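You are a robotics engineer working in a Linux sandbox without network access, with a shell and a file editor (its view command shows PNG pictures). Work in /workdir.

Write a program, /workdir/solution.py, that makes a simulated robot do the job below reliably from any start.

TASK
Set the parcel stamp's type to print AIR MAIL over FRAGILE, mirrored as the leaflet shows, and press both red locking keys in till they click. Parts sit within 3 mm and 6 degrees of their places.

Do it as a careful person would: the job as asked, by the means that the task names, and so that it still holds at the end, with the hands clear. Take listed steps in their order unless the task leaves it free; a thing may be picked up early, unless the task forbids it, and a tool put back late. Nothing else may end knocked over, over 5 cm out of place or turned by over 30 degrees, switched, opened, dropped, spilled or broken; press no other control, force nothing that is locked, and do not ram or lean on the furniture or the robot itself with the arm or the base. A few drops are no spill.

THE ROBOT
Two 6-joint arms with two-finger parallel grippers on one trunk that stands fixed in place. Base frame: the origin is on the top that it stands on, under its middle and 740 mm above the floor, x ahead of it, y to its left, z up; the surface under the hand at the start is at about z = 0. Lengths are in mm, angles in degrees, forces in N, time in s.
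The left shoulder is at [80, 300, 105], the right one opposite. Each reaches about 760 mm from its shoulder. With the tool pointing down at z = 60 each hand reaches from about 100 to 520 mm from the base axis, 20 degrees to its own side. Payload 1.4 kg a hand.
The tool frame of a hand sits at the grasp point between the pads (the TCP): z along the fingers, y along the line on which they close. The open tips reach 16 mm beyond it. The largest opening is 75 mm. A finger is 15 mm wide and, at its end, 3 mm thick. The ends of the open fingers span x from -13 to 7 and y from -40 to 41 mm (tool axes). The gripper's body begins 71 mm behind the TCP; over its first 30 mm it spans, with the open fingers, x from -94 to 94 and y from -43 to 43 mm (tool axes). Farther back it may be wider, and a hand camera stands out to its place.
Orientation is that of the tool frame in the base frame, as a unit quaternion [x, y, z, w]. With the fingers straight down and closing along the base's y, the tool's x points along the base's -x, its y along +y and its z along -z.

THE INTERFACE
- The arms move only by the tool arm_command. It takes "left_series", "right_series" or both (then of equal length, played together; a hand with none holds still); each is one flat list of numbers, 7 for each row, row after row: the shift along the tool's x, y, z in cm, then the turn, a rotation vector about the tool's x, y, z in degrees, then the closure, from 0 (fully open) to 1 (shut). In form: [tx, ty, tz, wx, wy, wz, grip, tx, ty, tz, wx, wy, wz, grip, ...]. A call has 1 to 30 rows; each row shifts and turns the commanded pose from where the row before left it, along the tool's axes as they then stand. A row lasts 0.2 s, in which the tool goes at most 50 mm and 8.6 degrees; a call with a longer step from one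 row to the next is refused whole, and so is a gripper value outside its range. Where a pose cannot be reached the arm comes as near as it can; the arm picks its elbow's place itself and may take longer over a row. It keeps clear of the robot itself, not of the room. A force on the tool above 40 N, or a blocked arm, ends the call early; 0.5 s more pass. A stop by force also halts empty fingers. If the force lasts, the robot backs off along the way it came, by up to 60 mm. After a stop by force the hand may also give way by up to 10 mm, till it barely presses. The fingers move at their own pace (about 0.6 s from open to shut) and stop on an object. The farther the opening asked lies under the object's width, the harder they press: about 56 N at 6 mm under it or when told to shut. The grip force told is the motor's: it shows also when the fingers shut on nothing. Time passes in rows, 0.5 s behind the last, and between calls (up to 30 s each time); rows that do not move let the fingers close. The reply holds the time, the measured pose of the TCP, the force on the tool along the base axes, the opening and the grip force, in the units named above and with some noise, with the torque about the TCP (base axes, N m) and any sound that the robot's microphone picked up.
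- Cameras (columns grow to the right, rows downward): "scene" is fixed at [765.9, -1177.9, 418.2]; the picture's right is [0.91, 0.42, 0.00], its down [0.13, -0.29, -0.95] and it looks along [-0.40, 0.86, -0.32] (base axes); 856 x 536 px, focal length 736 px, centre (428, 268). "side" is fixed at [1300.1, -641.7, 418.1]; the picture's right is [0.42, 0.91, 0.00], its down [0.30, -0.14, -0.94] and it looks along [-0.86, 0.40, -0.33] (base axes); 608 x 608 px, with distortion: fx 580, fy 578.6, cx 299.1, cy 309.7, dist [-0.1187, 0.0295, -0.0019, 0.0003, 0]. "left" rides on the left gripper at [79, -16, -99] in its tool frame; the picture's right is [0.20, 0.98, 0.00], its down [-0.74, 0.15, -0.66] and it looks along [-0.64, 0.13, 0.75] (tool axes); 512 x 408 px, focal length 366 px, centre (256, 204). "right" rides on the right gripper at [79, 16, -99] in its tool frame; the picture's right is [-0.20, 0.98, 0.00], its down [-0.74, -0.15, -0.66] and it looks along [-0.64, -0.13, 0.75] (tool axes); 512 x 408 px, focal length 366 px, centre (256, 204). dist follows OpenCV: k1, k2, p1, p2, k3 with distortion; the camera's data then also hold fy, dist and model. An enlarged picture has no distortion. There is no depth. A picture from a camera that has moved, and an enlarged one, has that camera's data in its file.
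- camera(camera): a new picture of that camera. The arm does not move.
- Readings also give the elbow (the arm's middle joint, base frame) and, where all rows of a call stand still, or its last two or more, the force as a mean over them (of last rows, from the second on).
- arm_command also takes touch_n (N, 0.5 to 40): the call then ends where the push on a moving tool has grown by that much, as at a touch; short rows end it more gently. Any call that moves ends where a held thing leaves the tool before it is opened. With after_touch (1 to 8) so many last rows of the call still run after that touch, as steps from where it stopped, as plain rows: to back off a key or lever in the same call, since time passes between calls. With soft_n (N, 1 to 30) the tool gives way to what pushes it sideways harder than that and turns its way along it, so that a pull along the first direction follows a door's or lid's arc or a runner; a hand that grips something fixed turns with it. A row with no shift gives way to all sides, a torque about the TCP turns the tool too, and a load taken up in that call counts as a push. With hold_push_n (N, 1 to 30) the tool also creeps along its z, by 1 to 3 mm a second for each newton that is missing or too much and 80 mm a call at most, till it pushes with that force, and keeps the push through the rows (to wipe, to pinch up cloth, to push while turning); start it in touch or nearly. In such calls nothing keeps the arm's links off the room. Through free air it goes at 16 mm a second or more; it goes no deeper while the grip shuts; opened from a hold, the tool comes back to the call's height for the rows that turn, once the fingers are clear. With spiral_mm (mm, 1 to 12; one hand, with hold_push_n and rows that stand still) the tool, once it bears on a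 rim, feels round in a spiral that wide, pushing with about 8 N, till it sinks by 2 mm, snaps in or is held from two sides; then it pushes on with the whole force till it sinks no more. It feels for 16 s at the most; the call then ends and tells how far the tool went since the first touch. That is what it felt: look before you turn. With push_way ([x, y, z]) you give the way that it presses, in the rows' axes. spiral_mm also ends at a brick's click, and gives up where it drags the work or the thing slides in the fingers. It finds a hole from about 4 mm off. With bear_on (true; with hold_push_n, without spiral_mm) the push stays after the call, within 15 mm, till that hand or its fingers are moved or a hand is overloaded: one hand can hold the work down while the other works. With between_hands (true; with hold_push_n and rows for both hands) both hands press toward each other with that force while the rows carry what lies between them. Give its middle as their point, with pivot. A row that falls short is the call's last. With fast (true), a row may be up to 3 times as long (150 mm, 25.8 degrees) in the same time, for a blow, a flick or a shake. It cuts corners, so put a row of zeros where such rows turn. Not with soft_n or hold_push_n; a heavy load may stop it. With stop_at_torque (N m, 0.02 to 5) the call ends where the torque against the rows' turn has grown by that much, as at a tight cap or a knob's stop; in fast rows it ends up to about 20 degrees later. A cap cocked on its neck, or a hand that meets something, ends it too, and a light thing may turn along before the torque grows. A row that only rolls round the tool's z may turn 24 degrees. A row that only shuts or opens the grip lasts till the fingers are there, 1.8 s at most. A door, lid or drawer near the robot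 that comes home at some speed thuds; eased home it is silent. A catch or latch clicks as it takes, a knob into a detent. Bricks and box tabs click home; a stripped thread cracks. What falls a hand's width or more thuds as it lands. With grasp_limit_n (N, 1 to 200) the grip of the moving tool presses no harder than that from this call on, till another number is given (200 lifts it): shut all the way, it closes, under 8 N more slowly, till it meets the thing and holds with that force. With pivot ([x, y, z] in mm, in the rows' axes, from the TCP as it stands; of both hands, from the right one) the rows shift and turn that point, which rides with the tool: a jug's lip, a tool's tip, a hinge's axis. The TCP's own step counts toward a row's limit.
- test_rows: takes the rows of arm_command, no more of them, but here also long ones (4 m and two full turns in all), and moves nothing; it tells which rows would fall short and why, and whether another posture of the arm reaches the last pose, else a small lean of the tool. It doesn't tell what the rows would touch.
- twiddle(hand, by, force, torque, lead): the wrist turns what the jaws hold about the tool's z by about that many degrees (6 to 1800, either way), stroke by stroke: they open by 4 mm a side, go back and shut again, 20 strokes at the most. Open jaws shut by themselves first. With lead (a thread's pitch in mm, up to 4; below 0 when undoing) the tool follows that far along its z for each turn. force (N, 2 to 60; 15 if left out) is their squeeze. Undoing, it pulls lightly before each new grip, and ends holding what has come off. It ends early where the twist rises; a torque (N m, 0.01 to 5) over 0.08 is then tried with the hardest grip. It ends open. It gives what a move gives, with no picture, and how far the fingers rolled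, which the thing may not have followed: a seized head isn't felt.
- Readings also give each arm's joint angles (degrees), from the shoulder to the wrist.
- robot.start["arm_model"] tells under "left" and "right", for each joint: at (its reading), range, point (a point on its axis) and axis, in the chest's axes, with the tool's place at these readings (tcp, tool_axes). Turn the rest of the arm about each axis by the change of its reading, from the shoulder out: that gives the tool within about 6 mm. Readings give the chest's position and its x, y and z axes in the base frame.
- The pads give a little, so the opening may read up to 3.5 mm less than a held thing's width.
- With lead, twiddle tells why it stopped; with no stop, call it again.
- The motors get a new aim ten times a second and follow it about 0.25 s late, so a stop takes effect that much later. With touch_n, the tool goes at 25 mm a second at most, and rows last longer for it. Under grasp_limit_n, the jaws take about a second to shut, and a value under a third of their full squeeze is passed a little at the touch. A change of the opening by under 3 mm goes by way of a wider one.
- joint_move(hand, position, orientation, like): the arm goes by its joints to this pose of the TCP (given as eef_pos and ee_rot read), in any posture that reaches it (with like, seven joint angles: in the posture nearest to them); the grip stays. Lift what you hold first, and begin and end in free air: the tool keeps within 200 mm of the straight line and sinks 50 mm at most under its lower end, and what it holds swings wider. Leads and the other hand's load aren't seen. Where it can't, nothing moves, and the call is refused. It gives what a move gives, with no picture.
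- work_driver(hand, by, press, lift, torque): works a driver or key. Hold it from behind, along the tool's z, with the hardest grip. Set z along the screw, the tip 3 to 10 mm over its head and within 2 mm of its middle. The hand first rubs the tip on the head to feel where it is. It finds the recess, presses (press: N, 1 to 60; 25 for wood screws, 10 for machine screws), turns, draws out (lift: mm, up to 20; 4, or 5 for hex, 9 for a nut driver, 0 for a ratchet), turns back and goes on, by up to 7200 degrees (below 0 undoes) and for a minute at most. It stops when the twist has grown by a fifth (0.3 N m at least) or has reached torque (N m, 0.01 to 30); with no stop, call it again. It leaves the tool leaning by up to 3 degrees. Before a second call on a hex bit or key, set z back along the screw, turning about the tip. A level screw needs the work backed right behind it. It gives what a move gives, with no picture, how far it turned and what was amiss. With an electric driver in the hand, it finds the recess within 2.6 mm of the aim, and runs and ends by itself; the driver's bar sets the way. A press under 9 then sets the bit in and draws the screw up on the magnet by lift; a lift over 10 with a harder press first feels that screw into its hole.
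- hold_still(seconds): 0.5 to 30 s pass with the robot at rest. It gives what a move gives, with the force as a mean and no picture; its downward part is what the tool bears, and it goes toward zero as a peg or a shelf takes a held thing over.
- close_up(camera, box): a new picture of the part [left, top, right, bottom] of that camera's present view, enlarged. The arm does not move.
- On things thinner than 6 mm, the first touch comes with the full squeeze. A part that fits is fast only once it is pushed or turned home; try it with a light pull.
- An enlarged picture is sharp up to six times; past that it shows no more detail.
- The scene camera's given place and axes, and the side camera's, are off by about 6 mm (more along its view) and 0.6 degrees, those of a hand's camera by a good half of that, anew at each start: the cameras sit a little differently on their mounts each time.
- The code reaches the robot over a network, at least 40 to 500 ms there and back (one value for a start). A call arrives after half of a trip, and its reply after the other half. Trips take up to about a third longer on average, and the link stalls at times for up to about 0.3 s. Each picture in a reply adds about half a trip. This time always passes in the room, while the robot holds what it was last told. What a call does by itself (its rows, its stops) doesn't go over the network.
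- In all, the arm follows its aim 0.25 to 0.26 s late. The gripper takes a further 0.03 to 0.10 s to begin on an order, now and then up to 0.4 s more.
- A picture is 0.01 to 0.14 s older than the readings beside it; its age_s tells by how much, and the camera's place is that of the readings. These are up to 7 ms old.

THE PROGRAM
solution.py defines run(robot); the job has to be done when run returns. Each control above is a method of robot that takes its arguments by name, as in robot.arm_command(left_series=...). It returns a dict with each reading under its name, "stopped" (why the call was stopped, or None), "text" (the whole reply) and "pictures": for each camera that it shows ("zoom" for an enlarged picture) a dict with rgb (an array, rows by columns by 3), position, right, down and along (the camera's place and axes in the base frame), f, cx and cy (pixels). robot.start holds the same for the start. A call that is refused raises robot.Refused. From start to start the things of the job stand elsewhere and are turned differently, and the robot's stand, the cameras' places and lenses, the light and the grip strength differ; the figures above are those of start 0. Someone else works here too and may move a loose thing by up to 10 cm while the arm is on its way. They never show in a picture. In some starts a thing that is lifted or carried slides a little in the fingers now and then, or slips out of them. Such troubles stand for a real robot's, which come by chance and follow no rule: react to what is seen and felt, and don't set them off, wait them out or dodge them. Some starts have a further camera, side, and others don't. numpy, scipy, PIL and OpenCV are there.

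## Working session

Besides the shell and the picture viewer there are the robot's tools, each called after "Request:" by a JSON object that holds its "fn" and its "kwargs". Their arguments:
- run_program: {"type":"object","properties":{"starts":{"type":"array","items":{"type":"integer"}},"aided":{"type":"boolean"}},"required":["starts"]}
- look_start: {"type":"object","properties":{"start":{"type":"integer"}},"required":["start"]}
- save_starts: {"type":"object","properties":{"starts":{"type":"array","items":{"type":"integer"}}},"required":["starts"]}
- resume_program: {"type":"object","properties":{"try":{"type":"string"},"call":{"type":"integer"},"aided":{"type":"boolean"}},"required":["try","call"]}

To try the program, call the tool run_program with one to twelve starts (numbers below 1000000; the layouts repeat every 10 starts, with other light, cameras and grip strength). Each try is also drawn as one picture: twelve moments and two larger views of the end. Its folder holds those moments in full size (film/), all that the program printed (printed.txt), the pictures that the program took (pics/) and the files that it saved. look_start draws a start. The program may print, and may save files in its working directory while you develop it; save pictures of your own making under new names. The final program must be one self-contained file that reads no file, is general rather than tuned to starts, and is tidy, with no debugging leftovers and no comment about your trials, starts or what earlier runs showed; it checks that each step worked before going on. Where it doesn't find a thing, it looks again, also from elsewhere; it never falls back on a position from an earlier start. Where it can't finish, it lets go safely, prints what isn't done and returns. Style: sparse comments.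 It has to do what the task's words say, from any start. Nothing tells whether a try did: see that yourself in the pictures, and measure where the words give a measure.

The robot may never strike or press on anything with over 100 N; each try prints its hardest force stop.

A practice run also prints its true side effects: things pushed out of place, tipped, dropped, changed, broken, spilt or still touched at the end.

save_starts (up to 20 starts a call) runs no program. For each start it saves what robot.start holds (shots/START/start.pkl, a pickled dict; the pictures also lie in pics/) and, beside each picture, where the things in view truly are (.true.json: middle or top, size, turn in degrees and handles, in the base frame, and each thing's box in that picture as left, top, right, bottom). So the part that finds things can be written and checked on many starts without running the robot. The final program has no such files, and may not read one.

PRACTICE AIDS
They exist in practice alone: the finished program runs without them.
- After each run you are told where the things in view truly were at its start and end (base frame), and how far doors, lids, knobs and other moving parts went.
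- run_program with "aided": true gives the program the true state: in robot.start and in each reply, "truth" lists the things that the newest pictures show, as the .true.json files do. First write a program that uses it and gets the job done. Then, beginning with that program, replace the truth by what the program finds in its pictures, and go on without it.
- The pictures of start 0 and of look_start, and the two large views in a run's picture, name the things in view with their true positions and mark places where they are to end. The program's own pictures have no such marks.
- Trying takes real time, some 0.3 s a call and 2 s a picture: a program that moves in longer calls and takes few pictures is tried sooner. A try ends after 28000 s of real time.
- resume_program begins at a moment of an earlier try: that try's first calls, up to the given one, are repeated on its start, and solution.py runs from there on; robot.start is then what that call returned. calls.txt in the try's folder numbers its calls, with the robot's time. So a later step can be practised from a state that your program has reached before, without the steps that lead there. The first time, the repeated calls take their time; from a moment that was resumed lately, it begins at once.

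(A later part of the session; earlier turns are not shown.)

```bash
cd /workdir; cat src/p92_set.py src/p93_run.py
```

```text
# ---------------------------------------------------------------- setting the type

TEXT = ([*"AIR", BLANK, *"MAIL", KEY], [*"FRAGILE", KEY])  # each row from the end at the stamp's +x
GIVE = .1  # mm that the arm bends, unread, for each newton
HARDEST_PRESS, HARDEST_PUSH = 22, 13
MOST_LEAD = 13  # how far the aim may run ahead of the soft arm


def slot_of(row, index):
    """A part's place in the stamp's frame, with the type pushed to one end and the key to the other."""
    middle, half = CHANNELS[row]
    if TEXT[row][index] == KEY:
        return shift(KEY_SIZE[0] / 2 - half, middle, KEY_SIZE[2] / 2 - CHANNEL_DEPTH)
    return shift(half - TYPE_SIZE[0] * (index + .5), middle, TYPE_SIZE[2] / 2 - CHANNEL_DEPTH)


def play_of(row):
    return 2 * CHANNELS[row][1] - sum(size_of(kind)[0] for kind in TEXT[row])


class Setter:
    """Sets a held part in its channel. Places are in the stamp's frame, as the last close look showed it."""

    def __init__(self, hand):
        self.hand, self.scene, self.arm = hand, hand.scene, hand.arm
        self.stamp = self.scene.stamp
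        self.tight = [False] * len(TEXT)

    def held_at(self):
        return inv(self.stamp) @ self.arm.T @ self.scene.held.T

    def tool_for(self, T):
        return self.stamp @ T @ inv(self.scene.held.T)

    def move(self, x=0., z=0., mm=3):
        return self.arm.line(shift(*self.stamp[:3, :3] @ (x, 0, z)) @ self.arm.goal, mm)

    def fit_stamp(self, view):
        scene, bare = self.scene, copy.copy(view)
        if scene.held:
            bare.hide(scene.held.at(view.hand @ scene.held.T).corners(), 6)
        return fit_rails(bare, scene.stamp, sum(scene.rows, []))

    def measure(self, slot):
        """A close look at the stamp around a slot; None if the rails do not show where they should."""
        scene = self.scene
        view = self.arm.zoom(apply(scene.stamp, (slot[0, 3], slot[1, 3] / 3, 0)) + 12 * level(self.arm.T[:3, 0]), 115)
        fit = self.fit_stamp(view)
        if fit.quality() < .4:
            return None
        self.stamp, seen = fit.T, inv(scene.stamp) @ fit.T
        scene.stamp = scene.stamp @ pose(rz(heading(seen[:, 0])), (0, seen[1, 3], 0))  # the rails tell little else
        return view

    def stands(self, view, part):
        """Whether a picture shows a part upright in its place, with the right letter the right way round."""
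        if view is None:
            return False
        colour, lettered = part_colours(view, self.scene.white)[part.kind == KEY], part.kind in STROKES
        others = [other.at(self.stamp @ other.T).box() for row in self.scene.rows for other in row if other is not part]
        rails = [(self.stamp, (-90, y - 9, -9), (90, y + 9, -.5)) for y in (-40, 0, 40)]
        ends = [(self.stamp, (-90, y - 11, -9), (-half - .5, y + 11, -.5)) for y, half in CHANNELS]
        view.screen = Boxes(others + rails + ends)
        fits = [fit_cuboid(view, colour, self.stamp @ shift(x) @ part.T, part.size, lettered, (4, .6, .5, .3, .5, .6),
                           self.stamp[:3, :3]) for x in (0, -3, 3, -6)]
        for fit in sorted(fits, key=Fit.quality, reverse=True)[:3]:
            if fit.quality() > .45 and apply(inv(self.stamp), fit.T[:3, 3])[2] < part.place[2] + 3:
                if lettered:
                    letter, T = read_letter(view, fit.T) or (None, fit.T)
                    if letter == part.kind and gap(T, fit.T)[1] < 90:
                        return True
                else:
                    top = apply(fit.T, face_corners(part.size * (.6, .7, 1), 2, 1))
                    if sample(colour * view.free, view.project(np.vstack([top, top.mean(0)]))).mean() > .6:
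                        return True
        return False

    def check_grip(self, slot):
        """Makes sure that the fingers, as they hold the part now, will stay off the rails and the neighbours."""
        T, balls = self.tool_for(slot), hand_balls(17)
        rails = Boxes([(self.stamp @ shift(z=-2), *box) for box in STAMP_BOXES] + self.scene.leaflet)
        types = Boxes([part.at(self.stamp @ part.T).box() for row in self.scene.rows for part in row] + self.scene.leaflet)
        if self.arm.slack(T) < 0 or min(rails.clearance(ik(T), balls), types.clearance(ik(T), balls) + .8) < 0:
            raise Setback("the part has shifted in the fingers")

    def hover(self, T, slot):
        """Brings the part over a place, and measures both the grip and the stamp there."""
        hand, scene = self.hand, self.scene
        self.stamp = scene.stamp
        self.check_grip(slot)
        scene.travel(self.tool_for(shift(z=CHANNEL_DEPTH + 28) @ T))
        scene.stamp_in_doubt = True
        for height in (19, 28, 38):
            hand.feel_hold()
            self.arm.line(self.tool_for(shift(z=CHANNEL_DEPTH + height) @ T), 8)
            if hand.check_hold() and self.measure(slot):
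                self.check_grip(slot)
                return
        raise Setback("the part or the stamp is not as it was")

    def sink(self, depth):
        """Goes down through what should be free air."""
        end, steps = self.arm.T[2, 3] - depth, math.ceil(depth / 8)
        for left in range(steps)[::-1]:
            if self.move(z=-depth / steps, mm=4) or self.arm.T[2, 3] > end + left * depth / steps + 4:
                raise Setback("something is in the way")

    def steer(self, T, tries, mm=40):
        """Nudges the part toward a pose in all but the way of the channel."""
        self.hand.feel_hold()
        self.arm.settle(self.tool_for(shift(self.held_at()[0, 3] - T[0, 3]) @ T), .6, tries, mm=mm)
        self.hand.feel_hold()

    def slide(self, x):
        """Eases the part along over the channel, to a place or up against what stands before that."""
        for least, most in ((.7, 20), (1.5, 3)):
            missing = x - self.held_at()[0, 3]
            if abs(missing) > least and self.move(x=np.clip(missing, -most, most)):
                raise Setback("the part is stuck")
            self.hand.feel_hold()

    def push(self, distance):
        """Pushes along the channel by so much, or till the hand stalls; then takes the strain off."""
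        arm, sign = self.arm, np.sign(distance)
        way, start = sign * self.stamp[:3, 0], arm.T

        def lead():
            return way @ (arm.goal - arm.T)[:3, 3]

        for most in (20, 5, 5, 5, 5):
            missing = abs(distance) - way @ (arm.T - start)[:3, 3]
            if missing < .7 or lead() > MOST_LEAD or -way @ arm.force > HARDEST_PUSH:
                break
            if self.move(x=sign * min(missing + 1, most)):
                break
        if lead() > 5:
            self.move(x=sign * (4 - lead()))

    def press(self, T):
        """Lowers the part onto a place from just above the rails; gives the height at which it bears."""
        above = shift(z=CHANNEL_DEPTH + 4) @ T
        if self.held_at()[2, 3] < above[2, 3] - 2:
            self.move(z=self.tool_for(above)[2, 3] - self.arm.goal[2, 3], mm=6)
        self.steer(above, 2)
        self.slide(T[0, 3])
        self.steer(above, 3)
        self.steer(shift(z=-3) @ T, 1, mm=3)
        return self.held_at()[2, 3] + GIVE * max(0, self.arm.force[2])

    def seat(self, T, offsets):
        """Tries a place and others close by till the part goes down between the rails, then eases off."""
        arm, highest = self.arm, -math.inf
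        self.sink(self.held_at()[2, 3] - T[2, 3] - CHANNEL_DEPTH - 4)
        for offset in offsets:
            height = self.press(shift(*offset) @ T) - T[2, 3]
            highest = max(highest, height)
            if height < 4 or height < min(6, highest - 5):
                self.move(z=max(0, arm.T[2, 3] - arm.goal[2, 3] - 1))
                return
        raise Setback("the part does not go into the channel")

    def set_block(self, row, slot):
        """The block comes down well away from its neighbour, and slides up to it in the channel."""
        self.hover(shift(-13) @ slot, slot)
        self.seat(shift(-8.5) @ slot, [(0, y) for y in (0, -1.8, 1.8, -3.5, 3.5)])
        self.push(max(1, slot[0, 3] + 2.5 - self.held_at()[0, 3]))
        self.release(row, slot)

    def set_key(self, row, slot):
        """The key comes in from the side, and goes down along the last block."""
        self.tight[row] = False
        self.hover(shift(-9) @ slot, shift(play_of(row) + .8) @ slot)
        self.seat(shift(play_of(row)) @ slot, [(0, 0), (2, 1.8), (2, -1.8), (3.5, 0), (-2, 0)])
        self.push(min(-1, slot[0, 3] - 2 - self.held_at()[0, 3]))
        self.release(row, slot)

    def release(self, row, slot):
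        """Lets go, and counts the part as set if it is seen to stand in its place."""
        scene, part = self.scene, self.scene.held
        self.arm.jaws(RELEASE_OPENING)
        scene.held, part.T = None, slot
        scene.rows[row].append(part)
        for rise in (30, 15, 20):
            self.move(z=rise, mm=12)
            if self.stands(self.measure(slot), part):
                scene.stamp_in_doubt = False
                return
            self.arm.set_jaws(55)
        scene.rows[row].pop()
        raise Setback("the part does not stand in the channel")

    def come_over(self, ways, slot, opening, height):
        """Takes the empty hand to some height above the handiest of these poses; gives that pose."""
        scene, boxes, here = self.scene, self.scene.obstacles(), ik(self.arm.goal)

        def merit(T):
            ease = self.hand.ease([scene.stamp @ shift(z=z) @ T for z in (8, 30)], boxes, opening)
            cramped = self.arm.slack(scene.stamp @ T) < 7
            return ease and 6 + ease - 3 * cramped - abs(ik(scene.stamp @ T) - here).max() / 100

        T = max(ways, key=merit)
        scene.travel(scene.stamp @ shift(z=30) @ T, opening)
        self.arm.line(scene.stamp @ shift(z=height + 5) @ T, 8)
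        if not self.measure(slot):
            self.stamp = scene.stamp
        self.arm.settle(self.stamp @ shift(z=height) @ T)
        return T

    def draw(self, block, distance, offset=0):
        """Takes a set block by its sides and pushes it along the channel; False if the fingers do not find it."""
        arm, ways = self.arm, itertools.product((-1, 1), (10, 20))
        ways = [shift(offset) @ Grasp(block, np.array([0, side, 0]), pitch, 0, 3).T for side, pitch in ways]
        self.come_over(ways, block.T, RELEASE_OPENING, 14)
        self.sink(14)
        arm.jaws(0)
        gripped = abs(arm.opening - TYPE_SIZE[1]) < 3
        if gripped:
            self.push(distance)
        arm.jaws(RELEASE_OPENING)
        self.move(z=25, mm=12)
        return gripped

    def tighten(self, row):
        """Closes up a row, to make room for its key."""
        self.scene.stamp_in_doubt = True
        self.tight[row] = self.draw(self.scene.rows[row][-1], 14, -5)
        if not self.tight[row]:
            raise Setback("the last block is not in its place")
        self.scene.stamp_in_doubt = False

    def justify(self, row):
        """Takes the row by a middle block and draws its second half up to the key, which shares out the play."""
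        half = self.scene.rows[row][4:-1]
        if not self.draw(half[0], -play_of(row) - 1):
            return False
        for block in half:
            block.T = shift(-play_of(row)) @ block.T
        return True

    def review(self):
        """Finds the stamp again, how far its open row still stands, and what lies loose on it."""
        scene = self.scene
        row, standing = next((row for row in scene.rows if row and row[-1].kind != KEY), []), set()
        for looks in (1, 2, 3):
            view, self.stamp = scene.view_stamp()
            for part in row:
                if part not in standing and self.stands(self.arm.zoom(apply(self.stamp, part.place), 65), part):
                    standing.add(part)
            if len(standing) == len(row):
                break
        row[:] = itertools.takewhile(standing.__contains__, row)
        scene.observe(view, on_stamp=True)
        scene.stamp_in_doubt = False

    def lock(self, row, along):
        """Presses on the key with the shut fingertips; True if it clicks."""
        arm, key = self.arm, self.scene.rows[row][-1]
        heard, turns = arm.clicks, [rz(turn) @ DOWN @ ry(-pitch) for turn in range(0, 360, 30) for pitch in (20, 30)]
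        self.come_over([pose(R, key.place + (along, 0, KEY_SIZE[2] / 2) - R @ (7, 0, 16)) for R in turns], key.T, 0, 7)
        above = arm.goal
        for _ in range(9):
            if arm.clicks > heard or arm.force[2] > HARDEST_PRESS or self.move(z=-2.5):
                break
        arm.line(shift(z=20) @ above, 8)
        return arm.clicks > heard


# ---------------------------------------------------------------- the job

class Unfinished(Exception):
    """The job cannot go on."""


class Job:
    def __init__(self, robot):
        self.arm = Arm(robot)
        self.scene = Scene(self.arm)
        self.troubles = Setback, robot.Refused, ValueError, cv2.error  # the last two come of fits to useless pictures
        self.hand = self.setter = None
        self.locked = [False] * len(TEXT)
        self.resurveys = 0

    def persist(self, step, tries):
        """Repeats a step till it reports success, and recovers from each setback."""
        troubled = False
        for _ in range(tries):
            try:
                if troubled:
                    self.recover()
                troubled = False
                if step():
                    return True
            except self.troubles:
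                troubled = True
        return False

    def recover(self):
        """Gets the hand clear and empty, and the stamp known again."""
        arm, scene = self.arm, self.scene
        if arm.T[2, 3] < 140:
            arm.line(shift(z=25) @ arm.T, 10)
        if scene.held:
            self.hand.feel_hold()
            self.hand.lay_aside(scene.stamp @ slot_of(0, 4))
        if scene.stamp_in_doubt:
            self.setter.review()

    def survey(self):
        scene = self.scene
        if not self.hand:
            scene.find_leaflet(scene.calibrate())
            self.hand = Hand(scene)
            self.setter = Setter(self.hand)
        while scene.search(3):
            pass
        return True

    def name_blank(self):
        """A block is the blank if it has no letter on any side, or none on top while all letters are found."""
        scene = self.scene
        known = [part.kind for part in scene.parts + scene.set_parts()]
        wanted = [kind for row in TEXT for kind in row if kind in STROKES]
        complete = all(known.count(kind) >= wanted.count(kind) for kind in wanted)
        for part in sorted((part for part in scene.parts if part.kind is None), key=lambda part: -len(part.bare)):
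            unseen = part.unseen_faces()
            if not len(unseen) or complete and unseen[0, 2] < .5 and len(part.bare) > 1:
                part.kind = BLANK
                part.face_toward(UP)
                return True
        return False

    def find(self, kind):
        """The part to pick next: a stray on the stamp, one of a kind, or a block to turn over for its letter."""
        scene = self.scene
        for _ in range(50):
            strays = [part for part in scene.parts if scene.on_stamp(part.place)]
            if strays:
                return min(strays, key=lambda part: 300 * part.setbacks + part.place @ scene.stamp[:3, 0])
            alike = [part for part in scene.parts if part.kind == kind]
            if alike:
                return min(alike, key=lambda part: 300 * part.setbacks + norm(part.place - scene.stamp[:3, 3]))
            unread = [part for part in scene.parts if part.kind is None and kind != KEY]
            unread.sort(key=lambda part: (part.setbacks, norm(part.place - self.arm.T[:3, 3])))
            if any(scene.inspect(part) for part in unread) or kind == BLANK and self.name_blank() or scene.search(.3):
                continue
            for part in unread:
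                if len(part.unseen_faces()) and part.setbacks < 3:
                    part.face_toward(part.unseen_faces()[0])
                    return part
            if self.resurveys == 3:
                raise Unfinished(f"no {kind} is to be found")
            self.resurveys += 1
            scene.unseen[:] = True
            self.setter.review()
        raise Setback("the search goes on too long")

    def step(self, row, count):
        """One pick toward the next place in a row; True once the row holds so many parts."""
        scene = self.scene
        index = len(scene.rows[row])
        kind, slot = TEXT[row][index], slot_of(row, index)
        part, heard = self.find(kind), self.arm.clicks
        if len(scene.rows[row]) < index or part.setbacks and scene.examine(part) and part not in scene.parts:
            return False
        if kind == KEY and not self.setter.tight[row] and not scene.on_stamp(part.place):
            self.setter.tighten(row)
        part.setbacks += 1
        part.looks = 0
        if self.hand.fetch(part, scene.stamp @ slot):
            with self.hand.attempt(scene.stamp @ slot @ inv(part.T)):
                (self.setter.set_key if kind == KEY else self.setter.set_block)(row, slot)
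            self.locked[row] = kind == KEY and self.arm.clicks > heard
        part.setbacks -= 1
        return len(scene.rows[row]) == count

    def lock(self, row):
        self.locked[row] = self.locked[row] or any(self.setter.lock(row, along) for along in (-.5, 2, -3))
        return self.locked[row]

    def work(self):
        self.arm.park_left()
        self.arm.line(polar(0, 300, 170, 5))
        if not self.persist(self.survey, 4):
            raise Unfinished("the stamp cannot be found")
        for row, text in enumerate(TEXT):
            for count, kind in enumerate(text, 1):
                if not self.persist(lambda: self.step(row, count), 30):
                    raise Unfinished(f"the {kind} of row {row + 1} cannot be set")
            if not self.persist(lambda: self.setter.justify(row), 3):
                print(f"Row {row + 1} is not evened out.")
            self.persist(lambda: self.lock(row), 3)

    def withdraw(self):
        """Puts down what the hand holds, and takes it away from the stamp."""
        self.scene.stamp_in_doubt = False
        if self.scene.held:
            self.recover()
        boxes = self.scene.obstacles()
        rests = [polar(azimuth, 320, 190, 22) for azimuth in (-35, -10, 15, -60)]
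        rests += [shift(z=rise) @ self.arm.goal for rise in (70, 50, 30)]
        return any(self.scene.roomy(T, boxes) and self.scene.reaches(T) for T in rests)

    def report(self):
        for row, text in enumerate(TEXT):
            missing = text[len(self.scene.rows[row]):]
            if missing:
                print(f"Row {row + 1} still lacks: {', '.join(missing)}.")
            elif not self.locked[row]:
                print(f"The key of row {row + 1} has not clicked.")


def run(robot):
    job = Job(robot)
    try:
        job.work()
    except Unfinished as reason:
        print(f"Not done: {reason}.")
    if not job.persist(job.withdraw, 4):
        print("The hand is not withdrawn.")
    job.report()
```

```bash
cd /workdir; sed -n 283,302p src/p5_parts.py; sed -n 1,128p src/p8_scene.py
```

```text
    return fit_cuboid(view, colour, best, part.size, False).T


def fit_held(view, white, part):
    """The pose of a part between the fingers, in the tool's frame, and how well that explains the picture."""
    colour, lettered, best = part_colours(view, white)[part.kind == KEY], part.kind in STROKES, (0, part.T)
    axes = view.hand[:3, :3] @ ry(heading(-view.hand[2, 2::-2]))  # z the way in which it may have slid
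    clear = copy.copy(view)
    clear.free = np.ones_like(view.free)
    clear.screen = Boxes([(view.hand @ shift(y=side * (view.opening / 2 + 5)), (-33, -5.3, -60), (7.3, 5.3, 17))
                          for side in (-1, 1)])
    for slide, pitch in sorted(itertools.product((0, -4, 4, -8, 8), (0, -16, 16)), key=np.count_nonzero):
        T = shift(*slide * axes[:, 2]) @ view.hand @ pose(ry(pitch) @ part.T[:3, :3], part.place * (1, 0, 1))
        fit = fit_cuboid(clear, colour, T, part.size, lettered, (.8, .5, 5, .3, 2, .3), axes)
        score = fit.quality() + colour_match(view, colour, fit.T, part.size, lettered)
        if score > best[0] + .1:
            best = score, inv(view.hand) @ fit.T
        if score > 1.65:
            break
    return best[::-1]


# ---------------------------------------------------------------- what stands where

GAZE = np.array([-.39, -.08, .917])  # a line of sight, in the tool's axes, that passes well clear of the fingers
TRAY_TOP, CELL = 9, 12


class Scene:
    """Finds the stamp, the leaflet and the loose parts, and takes the arm safely among them."""

    def __init__(self, arm):
        self.arm = arm
        self.stamp = self.white = self.held = self.focus = None
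        self.leaflet, self.parts, self.trays = [], [], []
        self.stamp_in_doubt = False
        self.rows = [[] for _ in CHANNELS]  # the parts that are set, in the stamp's frame
        self.rng = np.random.default_rng(0)
        self.cells = np.moveaxis(np.mgrid[0:860:CELL, -1090:490:CELL, 0:1], 0, -1)[:, :, 0].astype(float)
        self.green = np.zeros(self.cells.shape[:2])
        self.spots = self.cells[::2, ::2].reshape(-1, 3) + (0, 0, 12)
        self.spots = self.spots[norm(self.spots - BASE, axis=1) < 790]
        self.unseen = np.ones(len(self.spots), bool)

    def fixtures(self):
        stamp = [] if self.stamp is None else [(self.stamp, *box) for box in STAMP_BOXES]
        return robot_boxes() + stamp + self.leaflet + [part.box() for part in self.set_parts()]

    def set_parts(self):
        return [part.at(self.stamp @ part.T) for row in self.rows for part in row]

    def obstacles(self, but=None):
        """All but one part; the table is taken to be as high as it seems under that one."""
        floor = 0 if but is None else np.clip(but.bottom - self.level_at(but.place), -6, 6)
        trays = [(shift(z=floor) @ T, lo, hi) for T, lo, hi in self.trays]
        return Boxes(self.fixtures() + trays + [part.box() for part in self.parts if part is not but], floor)

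    def route(self, goal, opening, beyond=()):
        """Poses that lead to a pose through free air, or None. The robot must also allow those beyond it."""
        boxes, balls = self.obstacles(), hand_balls(max(self.arm.opening, opening))
        if self.held is not None:
            balls = np.vstack([balls, (*self.held.T[:3, 3], 17)])
        ends = ik(self.arm.goal), ik(goal)

        def room(q):
            return np.array([boxes.clearance(q, balls), (apply(fk(q), balls[:, :3])[:, 2] - balls[:, 3]).min() - 20])

        tight = [(room(q) - 1.5, fk(q)[:3, 3]) for q in ends]

        def free(a, b):
            for q in joint_steps(a, b, 15, 5):
                if (room(q) < np.min([least + norm(fk(q)[:3, 3] - end) / 5 for least, end in tight], 0).clip(max=22)).any():
                    return False
            return True

        def exits(q):
            T = fk(q)
            azimuth, radius = q[0], norm(T[:2, 3] - BASE[:2])
            raised = [shift(z=max(30, height - T[2, 3])) @ T for height in (90, 150)] + [T @ shift(z=-80)]
            stations = (min(radius, 420), 200, 25), (min(radius, 280), 170, 5), (310, 190, 22)
            first = [ik(U) for U in raised if self.arm.slack(U) > 1]
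            second = [ik(U) for U in (polar(azimuth, *station, q[5]) for station in stations) if self.arm.slack(U) > 1]
            return [[q]] + [[q, a] for a in first + second] + [[q, a, b] for a in first for b in second]

        ways = [a + b[::-1] for a in exits(ends[0]) for b in exits(ends[1])]
        ways.sort(key=lambda way: abs(np.diff(way, axis=0)).max(1).sum() + 10 * len(way))
        known, refusals = {}, 0
        for way in ways:
            legs = {(a.tobytes(), b.tobytes()): (a, b) for a, b in zip(way, way[1:])}
            if all(known.get(name, True) for name in legs) and all(
                    known[name] if name in known else known.setdefault(name, free(*leg)) for name, leg in legs.items()):
                poses = [fk(q) for leg in legs.values() for q in joint_steps(*leg)]
                if self.arm.allows(poses + list(beyond), opening):
                    return poses
                refusals += 1
                if refusals == (2 if beyond else 6):
                    break
        return None

    def travel(self, goal, opening=None, way=None):
        way = way or self.route(goal, self.arm.opening if opening is None else opening)
        if way is None:
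            raise Setback("no free way")
        if opening is not None:
            self.arm.set_jaws(opening)
        stopped = self.arm.play(way + [goal])
        if not stopped and (np.array(gap(self.arm.T, goal)) > (6, 2.5)).any():
            self.arm.aim = self.arm.told  # from here on, the aim makes up for the sag
            stopped = self.arm.line(goal)
        if stopped:
            raise Setback(stopped)

    def reaches(self, goal):
        """Goes to a pose if a way leads there."""
        way = self.route(goal, FULL_OPENING)
        if way:
            self.travel(goal, FULL_OPENING, way)
        return bool(way)

    def facing(self, target, R, distance):
        """The tool's pose, turned as R, in which the camera has a point in good sight."""
        return pose(R, target - R @ (self.arm.calibration.mount[:3, 3] + distance * GAZE))

    def roomy(self, T, boxes, room=25):
        return self.arm.slack(T) > 2.5 and boxes.clearance(ik(T), hand_balls(FULL_OPENING)) > room

    def find_stamp(self):
        """A first fit of the stamp, as the uncalibrated arm sees it."""
        views = []
        for azimuth, radius in ((10, 270), (10, 170), (40, 230), (-25, 230), (70, 230), (-55, 230)):
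            if not self.reaches(polar(azimuth, radius, *((190, 12) if radius > 200 else (150, 0)))):
                continue
            views.append(self.arm.look())
            self.white = table_colour(views)
            patch = wood_patch(views[-1], self.white)
            if len(patch) < 1500:
                continue
            target = np.median(views[-1].on_level(patch, STAMP_TOP), 0)
            for tilt, roll in ((8, 0), (16, -35), (16, 35), (24, 0)):
                T = self.facing(target, polar(heading(target - BASE), 0, 0, tilt, roll)[:3, :3], 215 + 2 * tilt)
                if norm(T[:2, 3] - BASE[:2]) > 370 or not self.roomy(T, self.obstacles()) or not self.reaches(T):
                    continue
                view = self.arm.look()
                patch = wood_patch(view, self.white)
                if len(patch) < 1500:
                    break
                target, turn = np.median(view.on_level(patch, STAMP_TOP), 0), grain_heading(view, patch)
                fit = search_stamp(view, [pose(rz(turn + 90 * k), target) for k in range(4)], 42)
```

```bash
cd /workdir; cat src/p91_hand.py
```

```text
# ---------------------------------------------------------------- picking up and putting down

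TIP = np.array([1.5, 0, 16])  # the middle of the fingertips' end
UP = np.array([0., 0, 1])
FINGER = np.array([(x, 0, z) for z in np.arange(16, -10, -.5) for x in (finger_back(z), 7)])  # its outline
HOVER, RELEASE_OPENING = 45, 31
LOOK_HEIGHTS = (9, 20, 30, HOVER, 75, 110)
SETTING_PITCHES = {1: (24, 16, 32, 6, 40), -1: (0, 12, -12, 24, -24)}  # the camera over the free channel, or the row
FLIPS = ((50, -33), (42, -33), (48, -25), (36, -33))  # pitch on the camera's side, and on the other


def level(v):
    return np.r_[v[:2], 0] / norm(v[:2])


def squared(R):
    """The nearest turn that leaves one axis upright."""
    axis = abs(R[2]).argmax()
    up = R[:, axis] * np.sign(R[2, axis])
    lean = np.cross(up, UP)
    return rot(lean / max(norm(lean), 1e-9) * math.degrees(math.asin(norm(lean)))) @ R


class Grasp:
    """The hand on a resting part. A positive pitch lowers the camera; `release` is the pitch for letting go."""

    def __init__(self, part, closing, pitch, forward=0., rise=0., release=None, final=False, bonus=0., roll=0.):
        self.part, self.pitch, self.final, self.bonus = part, pitch, final, bonus
        self.release = pitch if release is None else release
        self.closing = level(closing)
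        R = np.column_stack([np.cross(self.closing, -UP), self.closing, -UP])
        tip = part.place + forward * R[:, 0] + rise * UP
        R = R @ ry(-pitch) @ rz(roll)
        self.T = pose(R, tip - R @ TIP)
        self.way = (UP - R[:, 2]) / norm(UP - R[:, 2])
        across = abs(R[:, 1] @ part.T[:3, :3])
        self.width, self.skew = across @ part.size, math.degrees(math.acos(min(1, across.max())))
        self.openings, self.loose, self.look = self.width + np.array([16, 10, 5]), False, LOOK_HEIGHTS[0]

    def above(self, distance=None):
        return shift(*self.way * (distance or max(HOVER, self.look))) @ self.T

    def poses(self):
        return [self.T, self.above(15), self.above()]

    def hold(self):
        """The part's pose in the tool's frame."""
        return inv(self.T) @ self.part.T


class Drag(Grasp):
    """The open hand lies flat and rolled, which reaches farthest; its lower fingertip draws a part by its top."""

    def __init__(self, part, sweep, side, turn, pitch, roll, opening, beyond):
        super().__init__(part, rz(heading(part.place - BASE) + side * turn)[:, 1], pitch, roll=side * roll)
        tip = (part.place + beyond * np.cross(self.closing, UP))[:2]
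        corner = 7, -side * (opening / 2 + 3), 16
        self.T[:3, 3] = (*tip, part.corners()[:, 2].max() + 3) - self.T[:3, :3] @ corner
        self.way, self.sweep, self.openings, self.bonus = level(self.way) * .5 + UP, sweep, [opening], beyond / 10

    def poses(self):
        later = [shift(*self.sweep * share - 6 * UP) @ self.T for share in (0, .5, 1)]
        return super().poses() + later + [shift(*self.sweep) @ self.above()]


def setting_grasps(part):
    """Grasps that leave the part's foot free for the channel, and its side free for its neighbour."""
    for T, (side, pitches) in itertools.product(part.frames(), SETTING_PITCHES.items()):
        pitches = [pitch for pitch in pitches if pitch > 0 or part.kind in STROKES]  # else the foot does not show
        for rank, pitch in enumerate(pitches if T[2, 2] > .9 else ()):
            ahead, _, down = ((FINGER - TIP) @ ry(-pitch).T).T
            height = 10.5 + down.max()
            overlap = (-side * ahead[height - down < TYPE_SIZE[2] + LETTER_RISE]).max() - part.size[0] / 2
            forward = side * max(0, overlap + (2.5 if part.kind == KEY else 1.2))
            yield Grasp(part.at(T), side * T[:3, 1], pitch, forward, height - part.size[2] / 2,
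                        final=True, bonus=.15 * side - .07 * rank)


def turning_grasps(part):
    """Grasps from which the part can be tipped so that its face comes nearer to the top."""
    R = part.T[:3, :3]
    faces = [] if R[2, 2] > .5 else [R[:, 2]] if R[2, 2] > -.5 else [R[:, 0], R[:, 1], -R[:, 0], -R[:, 1]]
    for face, (low, high) in itertools.product(faces, FLIPS):
        yield Grasp(part, np.cross(-UP, face), low, release=high, bonus=(low - high) / 80)
        yield Grasp(part, np.cross(UP, face), high, release=low, bonus=(low - high) / 80)


def carrying_grasps(part):
    for axis, side in itertools.product(range(3), (-1, 1)):
        if abs(part.T[2, axis]) < .5:
            for pitch in (10, 25, -5, -20, 38, 46, 52, 56):
                for forward, rise in ((0, 1), (4, 3), (-4, 2), (6, 6))[:4 if pitch > 30 else 3]:
                    yield Grasp(part, side * part.T[:3, axis], pitch, forward, rise, min(pitch, max(pitch - 15, 25)))


def loose_grasps(part):
    """Grasps that are not square to the part. The more askew, the deeper they must be, or they squeeze it out."""
    outward = heading(part.place - BASE)
    ways = [(turn, pitch, 0) for turn in range(0, 360, 10) for pitch in (-20, 0, 20, 35)]
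    ways += itertools.product(range(-30, 31, 5), range(47, 62, 2), (-24, -16, -8, 0, 8, 16, 24, 28, 32))
    for (turn, pitch, roll), (forward, rise) in itertools.product(ways, ((-4, 1), (-4, 5.5), (0, 3), (0, 5.5))):
        grasp = Grasp(part, rz(outward + turn)[:, 1], pitch, forward, rise, roll=roll)
        grasp.loose, grasp.bonus = True, -grasp.skew / 25 - (forward + rise + abs(roll) / 3) / 20
        if abs(wrap(heading(grasp.T[:, 1]) - part.yaw, 90)) + 3 * forward < 18:
            yield grasp


def awkwardness(spots, boxes):
    room, radius = boxes.distance(spots * (1, 1, 0) + (0, 0, 5)), norm(spots[:, :2] - BASE[:2], axis=1)
    return (70 - room).clip(0) / 25 + ((radius - 320) / 120) ** 2


def sweeps(part, boxes):
    """The three best free ways along the table that bring a far part nearer."""
    outward, found = part.place - BASE, []
    for turn, length in itertools.product(range(90, 271, 15), (15, 25, 40, 60)):
        path = part.place + np.outer(np.linspace(0, length, 5), rz(heading(outward) + turn)[:, 0])
        room, gain = boxes.distance(path * (1, 1, 0) + (0, 0, 5)), -np.diff(awkwardness(path, boxes)).sum() - length / 150
        if norm(outward) > 560 and gain > 0 and room.min() >= min(18, room[0]):
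            found.append((gain, path[-1] - path[0]))
    return [sweep for _, sweep in sorted(found, key=lambda f: -f[0])[:3]]


def drags(part, boxes):
    for way in itertools.product(
            sweeps(part, boxes), (1, -1), (-16, -6, 4, 14), (62, 68, 74, 80), (55, 70, 82), (45, 70), (0, 5, 10)):
        yield Drag(part, *way)


class Hand:
    """Gets a part into the grip that suits its place, turning it on the table as often as that takes."""

    def __init__(self, scene):
        self.scene, self.arm = scene, scene.arm
        self.table = np.float32([(0, 0), BASE[:2], scene.stamp[:2, 3]])  # an outline within which the table is sure to be
        self.grasp = None
        self.mishaps = []  # poses of the tool at which something went wrong

    @contextlib.contextmanager
    def attempt(self, T):
        self.mishaps.append(T)
        yield
        self.mishaps.pop()

    def tried(self, T):
        return sum(math.exp(-norm(gap(T, mishap)) ** 2 / 600) for mishap in self.mishaps)

    def hidden(self, part, T, boxes):
        """How much of a part the camera would not see with the tool at a pose."""
        view, points = self.arm.imagine(T), part.place + corners((-8, -8, -8), (8, 8, 8))
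        return (boxes.screens(view.eye, points) | (abs(view.project(points) - view.c) > view.c - 10).any(1)).mean()

    def confirm(self, part, lenient=False):
        """Measures a part anew, if it shows from here; False if it is gone."""
        self.arm.steady()
        hidden = self.hidden(part, self.arm.T, self.scene.obstacles(part))
        return hidden > .7 or self.scene.reread(part, lenient or hidden > .2)

    def choose_look(self, grasp, boxes):
        """Sets the height for the last look on a grasp's way down, and tells how poor that look will be."""
        poorest = math.inf
        for height in LOOK_HEIGHTS:
            if height / 400 < poorest and (height <= HOVER or self.ease([grasp.above(height)], boxes, grasp.opening)):
                poor = self.hidden(grasp.part, grasp.above(height - 4), boxes) + height / 400
                poorest, grasp.look = min((poorest, grasp.look), (poor, height))
        return poorest

    def ease(self, poses, boxes, opening):
        """From 0 to 2, by the room and the joints' play left in these poses; 0 if one of them cannot be taken."""
        slack = min(self.arm.slack(T) for T in poses)
        if slack < 1:
            return 0
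        balls = hand_balls(opening)
        room = 5
        for T in poses:
            room = min(room, boxes.clearance(ik(T), balls))
            if room < 1:
                return 0
        return min(slack, 15) / 15 + room / 5

    def rate(self, grasp, boxes, slot):
        grasp.ease = 0
        for opening, worth in zip(grasp.openings, (1, .9, .8)) if self.arm.slack(grasp.T) >= 1 else ():
            ease = self.ease(grasp.poses(), boxes, opening) * worth
            if ease > grasp.ease:
                grasp.ease, grasp.opening = ease, opening
            if ease > 1.6:
                break
        if grasp.ease and grasp.final:
            T, pushed = slot @ inv(grasp.hold()), slot @ shift(8) @ inv(grasp.hold())
            ease = self.ease([T, shift(z=35) @ T], boxes, RELEASE_OPENING) if self.arm.slack(pushed) > 1 else 0
            grasp.ease = min(grasp.ease, ease and .6 + ease)
        return grasp.ease

    def useful_grasps(self, part):
        return list(turning_grasps(part)) or (list(setting_grasps(part)) if part.kind else [])

    def tight_drags(self, part, boxes):
        """The roomiest drags that there are, for a part at the very end of the reach."""
        def cost(x, sweep, side):
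            drag = Drag(part, sweep, side, *x)
            poses, balls = drag.poses(), hand_balls(drag.openings[0])
            room = min(min(2 * self.arm.slack(T), boxes.clearance(ik(T), balls)) for T in poses[:1] + poses[3:-1])
            return -min(room, 4) - 4 * drag.bonus

        ranges = (-35, 25), (66, 86), (55, 100), (20, 75), (-4, 4)
        for way in itertools.product(sweeps(part, boxes)[:2], (1, -1)):
            yield Drag(part, *way, *differential_evolution(cost, ranges, way, maxiter=25, popsize=6, seed=0, polish=False).x)

    def plan(self, part, slot, first_rank, inertia):
        """The best way to handle a part, from the most useful rank that has one, and where to let go of it."""
        boxes, here = self.scene.obstacles(part), ik(self.arm.goal)
        self.table = cv2.convexHull(np.float32([*self.table, *(part.place[:2] for part in self.scene.parts)]))[:, 0]

        def merit(grasp):
            tried = self.tried(grasp.T) + (self.tried(slot @ inv(grasp.hold())) if grasp.final else 0)
            turn = abs(ik(grasp.T) - here).max()
            return grasp.ease + grasp.bonus - inertia * turn - .6 * tried - 2 * self.choose_look(grasp, boxes)

        useful = [] if self.scene.on_stamp(part.place) else self.useful_grasps(part)
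        ranks = useful, carrying_grasps(part), loose_grasps(part), drags(part, boxes), self.tight_drags(part, boxes)
        for rank, grasps in list(enumerate(ranks))[first_rank:]:
            possible = (g for g in grasps if self.rate(g, boxes, slot) and self.tried(g.T) < 1.9)
            ranked = sorted(possible, key=merit, reverse=True)[:40]
            allowed = (g for g in ranked if self.scene.route(g.above(), g.opening, [shift(z=-1.5) @ g.T]))
            for grasp in itertools.islice(allowed, 6):
                if grasp.final or isinstance(grasp, Drag):
                    return grasp, rank
                grasp.rest = self.towing_place(grasp, boxes) if grasp.loose else self.resting_place(grasp, boxes, slot)
                if grasp.rest is not None:
                    return grasp, rank
        self.mishaps.clear()
        raise Setback("the part is out of reach")

    def on_table(self, spot, margin):
        return spot[0] > 60 and cv2.pointPolygonTest(self.table, tuple(spot[:2]), True) > margin

    def free_spots(self, boxes, near):
        """Places of bare table, the handiest first."""
        scene = self.scene
        spots = scene.spots[~scene.unseen & (norm(scene.spots - BASE, axis=1) < 540)]
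        spots = np.array([spot for spot in spots if self.on_table(spot, 10)] + [near])
        spots = spots[boxes.distance(spots * (1, 1, 0) + (0, 0, 5)) > 32]
        chosen = []
        for spot in spots[np.argsort(norm(spots - near, axis=1) / 250 + awkwardness(spots, boxes))]:
            if all(norm(spot - other) > 55 for other in chosen):
                chosen.append(spot)
        return chosen[:14]

    def resting_place(self, grasp, boxes, slot, least=0):
        """The tool's pose for putting a part down so that the next grasp is an easy one."""
        hold, best = grasp.hold(), (least, None)
        tipped = grasp.T[:3, :3] @ ry(grasp.pitch - grasp.release)
        for count, spot in enumerate(self.free_spots(boxes, grasp.part.place)):
            for turn in range(0, 360, 15):
                T = self.over_table(pose(rz(turn) @ tipped, spot - rz(turn) @ tipped @ hold[:3, 3]), grasp.part.at(hold))
                ease = self.ease([T, shift(z=HOVER) @ T], boxes, grasp.width + 12)
                if ease <= max(0, best[0]):
                    continue
                after = grasp.part.at(pose(squared((T @ hold)[:3, :3]), (T @ hold)[:3, 3]))
                after.T[2, 3] -= after.bottom
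                if after.kind is None and after.T[2, 2] > -.5:
                    after.kind = BLANK
                ease = self.next_ease(after, boxes, slot, ease)
                best = max(best, (ease - abs(wrap(turn)) / 2000, T), key=lambda b: b[0])
            if best[0] > max(.3, 1.6 - .15 * count):
                break
        return best[1]

    def towing_place(self, grasp, boxes):
        """The tool's pose, turned as it is, for putting a loosely held part down in a handier place."""
        place = grasp.part.place
        spots = np.array([place + rz(turn)[:, 0] * length for turn in range(0, 360, 15) for length in (50, 80, 110, 140)])
        gains = awkwardness(place[None], boxes) - awkwardness(spots, boxes)
        for spot in spots[np.argsort(-gains)][:(gains > 0).sum()]:
            T = shift(*spot - place) @ grasp.T
            if self.on_table(spot, -25) and boxes.distance(np.array([(*spot[:2], 5)]))[0] > 25:
                if self.ease([T, shift(z=25) @ T], boxes, grasp.opening):
                    return T
        return None

    def next_ease(self, part, boxes, slot, enough):
        grasps, best = self.useful_grasps(part), 0
        for grasp in grasps:
            best = max(best, self.rate(grasp, boxes, slot) + min(0, grasp.bonus))
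            if best >= enough:
                break
        return min(best, enough) if grasps else enough

    @staticmethod
    def over_table(T, held):
        """The pose at which a held part just touches the table."""
        return shift(z=-apply(T @ held.T, corners(-held.size / 2, held.size / 2))[:, 2].min()) @ T

    def follow(self, grasp, part):
        """The same grasp on a part that has been measured anew."""
        frame = min(part.frames(), key=lambda T: gap(T, grasp.part.T)[1])
        if gap(frame, grasp.part.T)[1] > 15 or part.kind != grasp.part.kind:
            raise Setback("the part does not lie as it seemed")
        turn = wrap(heading(frame[:3, :3] @ grasp.part.T[:3, :3].T @ grasp.closing) - heading(grasp.closing))
        move = pose(rz(turn), frame[:3, 3]) @ shift(*-grasp.part.place)
        grasp.T, grasp.part, grasp.closing = move @ grasp.T, part.at(frame), rz(turn) @ grasp.closing

    def find_again(self, part):
        """A close look at a part and at what lies around it."""
        scene, kind = self.scene, part.kind
        found = self.confirm(part)
        if not found:
            scene.lose(part)
        for other in scene.parts:
            if found and other is not part and norm(other.place - part.place) < 50:
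                scene.reread(other)
        scene.observe(self.arm.look(), scene.on_stamp(part.place))
        if not found or part not in scene.parts or part.kind != kind:
            raise Setback("the part is not where it was")

    def approach(self, part, slot):
        """Hovers over a part till the plan for it holds in a close look."""
        scene, rank = self.scene, 0
        for looks in range(6):
            grasp, rank = self.plan(part, slot, rank if looks > 1 else 0, (1 + looks ** 2) / 400)
            grasp.part = grasp.part.at(grasp.part.T)
            if not looks and self.hidden(part, grasp.above(grasp.look), scene.obstacles(part)) > .5 and scene.examine(part):
                if part not in scene.parts:
                    raise Setback("the part is not where it was")
                continue
            distance, angle = gap(self.arm.goal, grasp.above())
            if looks and distance < 14 and angle < 12:
                return grasp
            with self.attempt(grasp.T):
                scene.travel(grasp.above(), grasp.opening)
                self.find_again(part)
        raise Setback("no grasp holds")

    def close_in(self, grasp, part):
        """From the hover down to the part, with a last look on the way."""
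        arm = self.arm
        arm.set_jaws(grasp.opening)
        stopped = arm.line(grasp.above(max(30, grasp.look)), 20) or arm.line(grasp.above(grasp.look), 12)
        try:
            if stopped or not self.confirm(part, lenient=True):
                raise Setback(stopped or "the part is not between the fingers")
            self.follow(grasp, part)
        except Setback:
            arm.line(grasp.above())
            raise
        if grasp.look > LOOK_HEIGHTS[0]:
            arm.nudge(grasp.above(LOOK_HEIGHTS[0]), mm=12)
        arm.settle(grasp.T, .8)

    def drag(self, drag, part):
        arm, bearing = self.arm, shift(z=-14) @ self.arm.goal
        stopped = arm.line(bearing, 2) or arm.line(shift(*drag.sweep) @ bearing, 2.5)
        part.T = shift(*drag.sweep) @ part.T
        arm.line(shift(z=HOVER + 10) @ arm.goal, 12)
        if stopped:
            raise Setback(stopped)

    def take(self, grasp, part):
        arm, scene = self.arm, self.scene
        hold = inv(arm.T) @ grasp.part.T
        arm.jaws(0)
        across = abs(hold[1, :3]).argmax()
        narrowest, widest = (part.size.min(), grasp.width) if grasp.loose else (part.size[across],) * 2
        if not narrowest - 3.5 < arm.opening < widest + 2.5:
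            arm.jaws(grasp.opening)
            arm.line(grasp.above())
            scene.lose(part)
            raise Setback("the fingers missed the part")
        lean = np.cross(hold[:3, across] * np.sign(hold[1, across]), (0, 1, 0)) * (not grasp.loose)
        part.T = pose(rot(np.degrees(lean)) @ hold[:3, :3], hold[:3, 3] * (1, 0, 1))
        scene.parts.remove(part)
        scene.held, self.grasp = part, grasp
        arm.line(grasp.above(30 if grasp.loose else HOVER), 20)
        self.check_hold()

    def feel_hold(self):
        if self.arm.opening < 8:
            self.scene.lose(self.scene.held.at(self.arm.T), 200)
            self.scene.held, self.scene.stamp_in_doubt = None, True
            raise Setback("the part slipped out")

    def check_hold(self):
        """Measures how the held part sits; False if the picture does not show that."""
        arm, part = self.arm, self.scene.held
        self.feel_hold()
        if self.grasp.loose:
            return False
        T, quality = fit_held(arm.zoom(apply(arm.T, part.place), 52), self.scene.white, part)
        if quality > 1:
            part.T = T
        return quality > 1

    def put_down(self, T):
        arm, scene = self.arm, self.scene
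        scene.travel(shift(z=25) @ T)
        self.check_hold()
        part = scene.held
        T = self.over_table(T, part)
        arm.line(shift(z=-1) @ T, 10)
        self.let_go(max(arm.opening, self.grasp.width) + 12)
        part.T = pose(squared(part.T[:3, :3]), part.place)
        part.T[2, 3] -= part.bottom
        scene.parts.append(part)

    def let_go(self, opening):
        arm, part = self.arm, self.scene.held
        part.T, self.scene.held = arm.T @ part.T, None
        arm.jaws(opening)
        way = UP - arm.goal[:3, 2]
        arm.line(shift(*way / norm(way) * HOVER) @ arm.goal, 20)

    def lay_aside(self, slot):
        """Puts the held part back on the table."""
        scene, grasp = self.scene, self.grasp
        rest = self.resting_place(grasp, scene.obstacles(), slot, least=-1)
        if rest is None:
            raise Setback("no room to put the part down")
        self.put_down(rest)

    def fetch(self, part, slot):
        """One pick: True if the part is now held as it is to be set. One that lies on the stamp goes to the table."""
        grasp = self.approach(part, slot)
        with self.attempt(grasp.T):
            self.close_in(grasp, part)
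            (self.drag if isinstance(grasp, Drag) else self.take)(grasp, part)
        if self.scene.held and not grasp.final:
            self.put_down(grasp.rest)
        return grasp.final
```

```bash
cd /workdir; grep -nE "SETBACK|STOP|BUG|lose" runs/049_start66/notes.txt | cut -c1-200 | head -70; cat dev/watch.py | head -80
```

```text
272:[196 c824 137s] !! SETBACK the part is out of reach
278:[197 c840 157s] !! SETBACK the part is out of reach
284:[198 c856 176s] !! SETBACK the part is out of reach
290:[199 c872 195s] !! SETBACK the part is out of reach
296:[200 c888 214s] !! SETBACK the part is out of reach
302:[201 c904 235s] !! SETBACK the part is out of reach
308:[202 c920 254s] !! SETBACK the part is out of reach
314:[203 c936 274s] !! SETBACK the part is out of reach
320:[204 c952 293s] !! SETBACK the part is out of reach
326:[205 c968 312s] !! SETBACK the part is out of reach
332:[206 c984 333s] !! SETBACK the part is out of reach
338:[207 c1000 352s] !! SETBACK the part is out of reach
344:[208 c1016 372s] !! SETBACK the part is out of reach
350:[209 c1032 391s] !! SETBACK the part is out of reach
356:[210 c1048 411s] !! SETBACK the part is out of reach
362:[211 c1064 430s] !! SETBACK the part is out of reach
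368:[212 c1080 450s] !! SETBACK the part is out of reach
374:[213 c1096 470s] !! SETBACK the part is out of reach
380:[214 c1112 490s] !! SETBACK the part is out of reach
386:[215 c1128 512s] !! SETBACK the part is out of reach
392:[216 c1144 531s] !! SETBACK the part is out of reach
398:[217 c1160 551s] !! SETBACK the part is out of reach
404:[218 c1176 572s] !! SETBACK the part is out of reach
410:[219 c1192 592s] !! SETBACK the part is out of reach
416:[220 c1208 612s] !! SETBACK the part is out of reach
422:[221 c1224 631s] !! SETBACK the part is out of reach
428:[222 c1240 652s] !! SETBACK the part is out of reach
434:[223 c1256 672s] !! SETBACK the part is out of reach
440:[224 c1272 693s] !! SETBACK the part is out of reach
watch(Scene,'reread',lambda s,r,p,*a,**k:(r,pdesc(p),round(p.bottom,1)))
watch(Scene,'lose',lambda s,r,p,*a:(pdesc(p),))
watch(Scene,'examine',lambda s,r,p,n=None:n is None and (r,pdesc(p)))
watch(Scene,'inspect',lambda s,r,p:r and (pdesc(p),sorted(p.bare)))
watch(Setter,'review',lambda s,r:(s.scene.stamp[:3,3].round(1),[len(r) for r in s.scene.rows],[pdesc(p) for p in s.scene.parts if s.scene.on_stamp(p.place)]))
watch(Setter,'tighten')
_push=Setter.push
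def _pu(s,d):
    T=s.arm.T; c=Dbg.calls; _push(s,d); note('push',d,'went',(s.arm.T-T)[:3,3]@s.stamp[:3,:3],'calls',Dbg.calls-c,'F',(s.arm.force@s.stamp[:3,:3]).round())
Setter.push=_pu
def _pl(s,r,p,*a):
    g=r[0]
    return (p.kind,f'rank{r[1]} final={g.final} b{g.bonus:.2f} p{g.pitch:.0f}>{g.release:.0f} o{g.opening:.0f} e{g.ease:.1f} look{g.look}'+(f' LOOSE skew{g.skew:.0f} {ik(g.T).round()} {(g.rest-g.T)[:2,3].round()}' if g.loose else f' DRAG {wrap(heading(g.sweep)-heading(p.place-BASE)):.0f} L{norm(g.sweep):.0f} turn{wrap(heading(g.closing)-90-heading(p.place-BASE)):.0f} {ik(g.T).round()}' if isinstance(g,Drag) else ''))
watch(Hand,'plan',_pl)
watch(Hand,'drag',lambda s,r,g,p:(pdesc(p),'r',round(norm((p.place-BASE)[:2]))))
Dbg.q=[0]
def _wrap(name,pick):
    f=globals()[name]
    def g(*a,**k):
        r=f(*a,**k); Dbg.q.append(pick(r)); return r
    globals()[name]=g
_wrap('fit_held',lambda r:r[1]); _wrap('fit_rails',lambda r:r.quality())
_fc=fit_cuboid
def fit_cuboid(*a,**k):
    r=_fc(*a,**k); Dbg.fits=getattr(Dbg,'fits',[])[-3:]+[r]; return r
watch(Hand,'check_hold',lambda s,q,*a:(Dbg.q[-1],s.arm.opening,s.scene.held.place.round(1),np.degrees(np.arcsin((s.arm.T@s.scene.held.T)[2,:3].clip(-1,1))).round()))
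watch(Setter,'press',lambda s,h,T:(T[:2,3].round(1),'h',h,s.held_at()[:2,3].round(1),'F',s.arm.force[2]))
watch(Setter,'measure',lambda s,v,*a:(bool(v),Dbg.q[-1],apply(inv(Dbg.S0),s.stamp[:3,3]).round(1),heading(s.stamp[:,0]),'side%+.0f'%-(level(s.arm.T[:3,0])@s.stamp[:3,0])))
watch(Setter,'slide',lambda s,r,x:(x,s.held_at()[:3,3].round(1),'F',(s.arm.force@s.stamp[:3,:3]).round()))
def _sf(s,r,v,p):
    f=max(Dbg.fits,key=Fit.quality); return (p.kind,str(r),(apply(inv(s.stamp),f.T[:3,3])-p.place).round(1),'q',f.quality())
watch(Setter,'stands',_sf)
watch(Setter,'justify',lambda s,r,*a:(str(r),))
watch(Setter,'sink',lambda s,r,d:None)
watch(Scene,'travel',lambda s,r,*a,**k:None)
watch(Hand,'put_down',lambda s,r,T:(pdesc(s.scene.parts[-1]),))
watch(Setter,'lock',lambda s,r,*a:(str(r),a))
watch(Job,'find',lambda s,r,k:(k,pdesc(r)))
watch(Job,'recover')
def _sv(s,r):
    Dbg.S0=s.scene.stamp; checkpoint(s); return [pdesc(p) for p in s.scene.parts]
watch(Job,'survey',_sv)
_step=Job.step
def _st(s,*a):
    try: return _step(s,*a)
    except s.troubles as e:
        note('!! SETBACK',e)
        if not isinstance(e,Setback): import traceback; note('BUG',traceback.format_exc()[-700:])
        raise
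Job.step=_st
_note=Arm.note
def _nt(s,r):
    _note(s,r)
    if r.get('stopped'): note('STOP',r['stopped'][:110])
    for l in r.get('text','').splitlines():
        if not l.startswith(('left','right_','right joints','stop','chest','clock')) and l.strip() and 'pic' not in l and (l!=getattr(Dbg,'last',0) or 'heard' in l): note('TEXT',l[:150]); Dbg.last=l
Arm.note=_nt
_allows=Arm.allows
def _al(s,*a):
    r=_allows(s,*a)
    if not r: note('refused',Dbg.text[:260].replace('\n',' '))
    return r
Arm.allows=_al
_run=run
def run(robot):
    _init=Job.__init__
    def init(s,r): _init(s,r); Dbg.job=s
    Job.__init__=init
    try: _run(Spy(robot))
    finally: dump(Dbg.job.scene); note('END'); print('END',[len(r) for r in Dbg.job.scene.rows],Dbg.job.locked,'clicks',Dbg.job.arm.clicks,'setbacks',open('notes.txt').read().count('SETBACK'))
```

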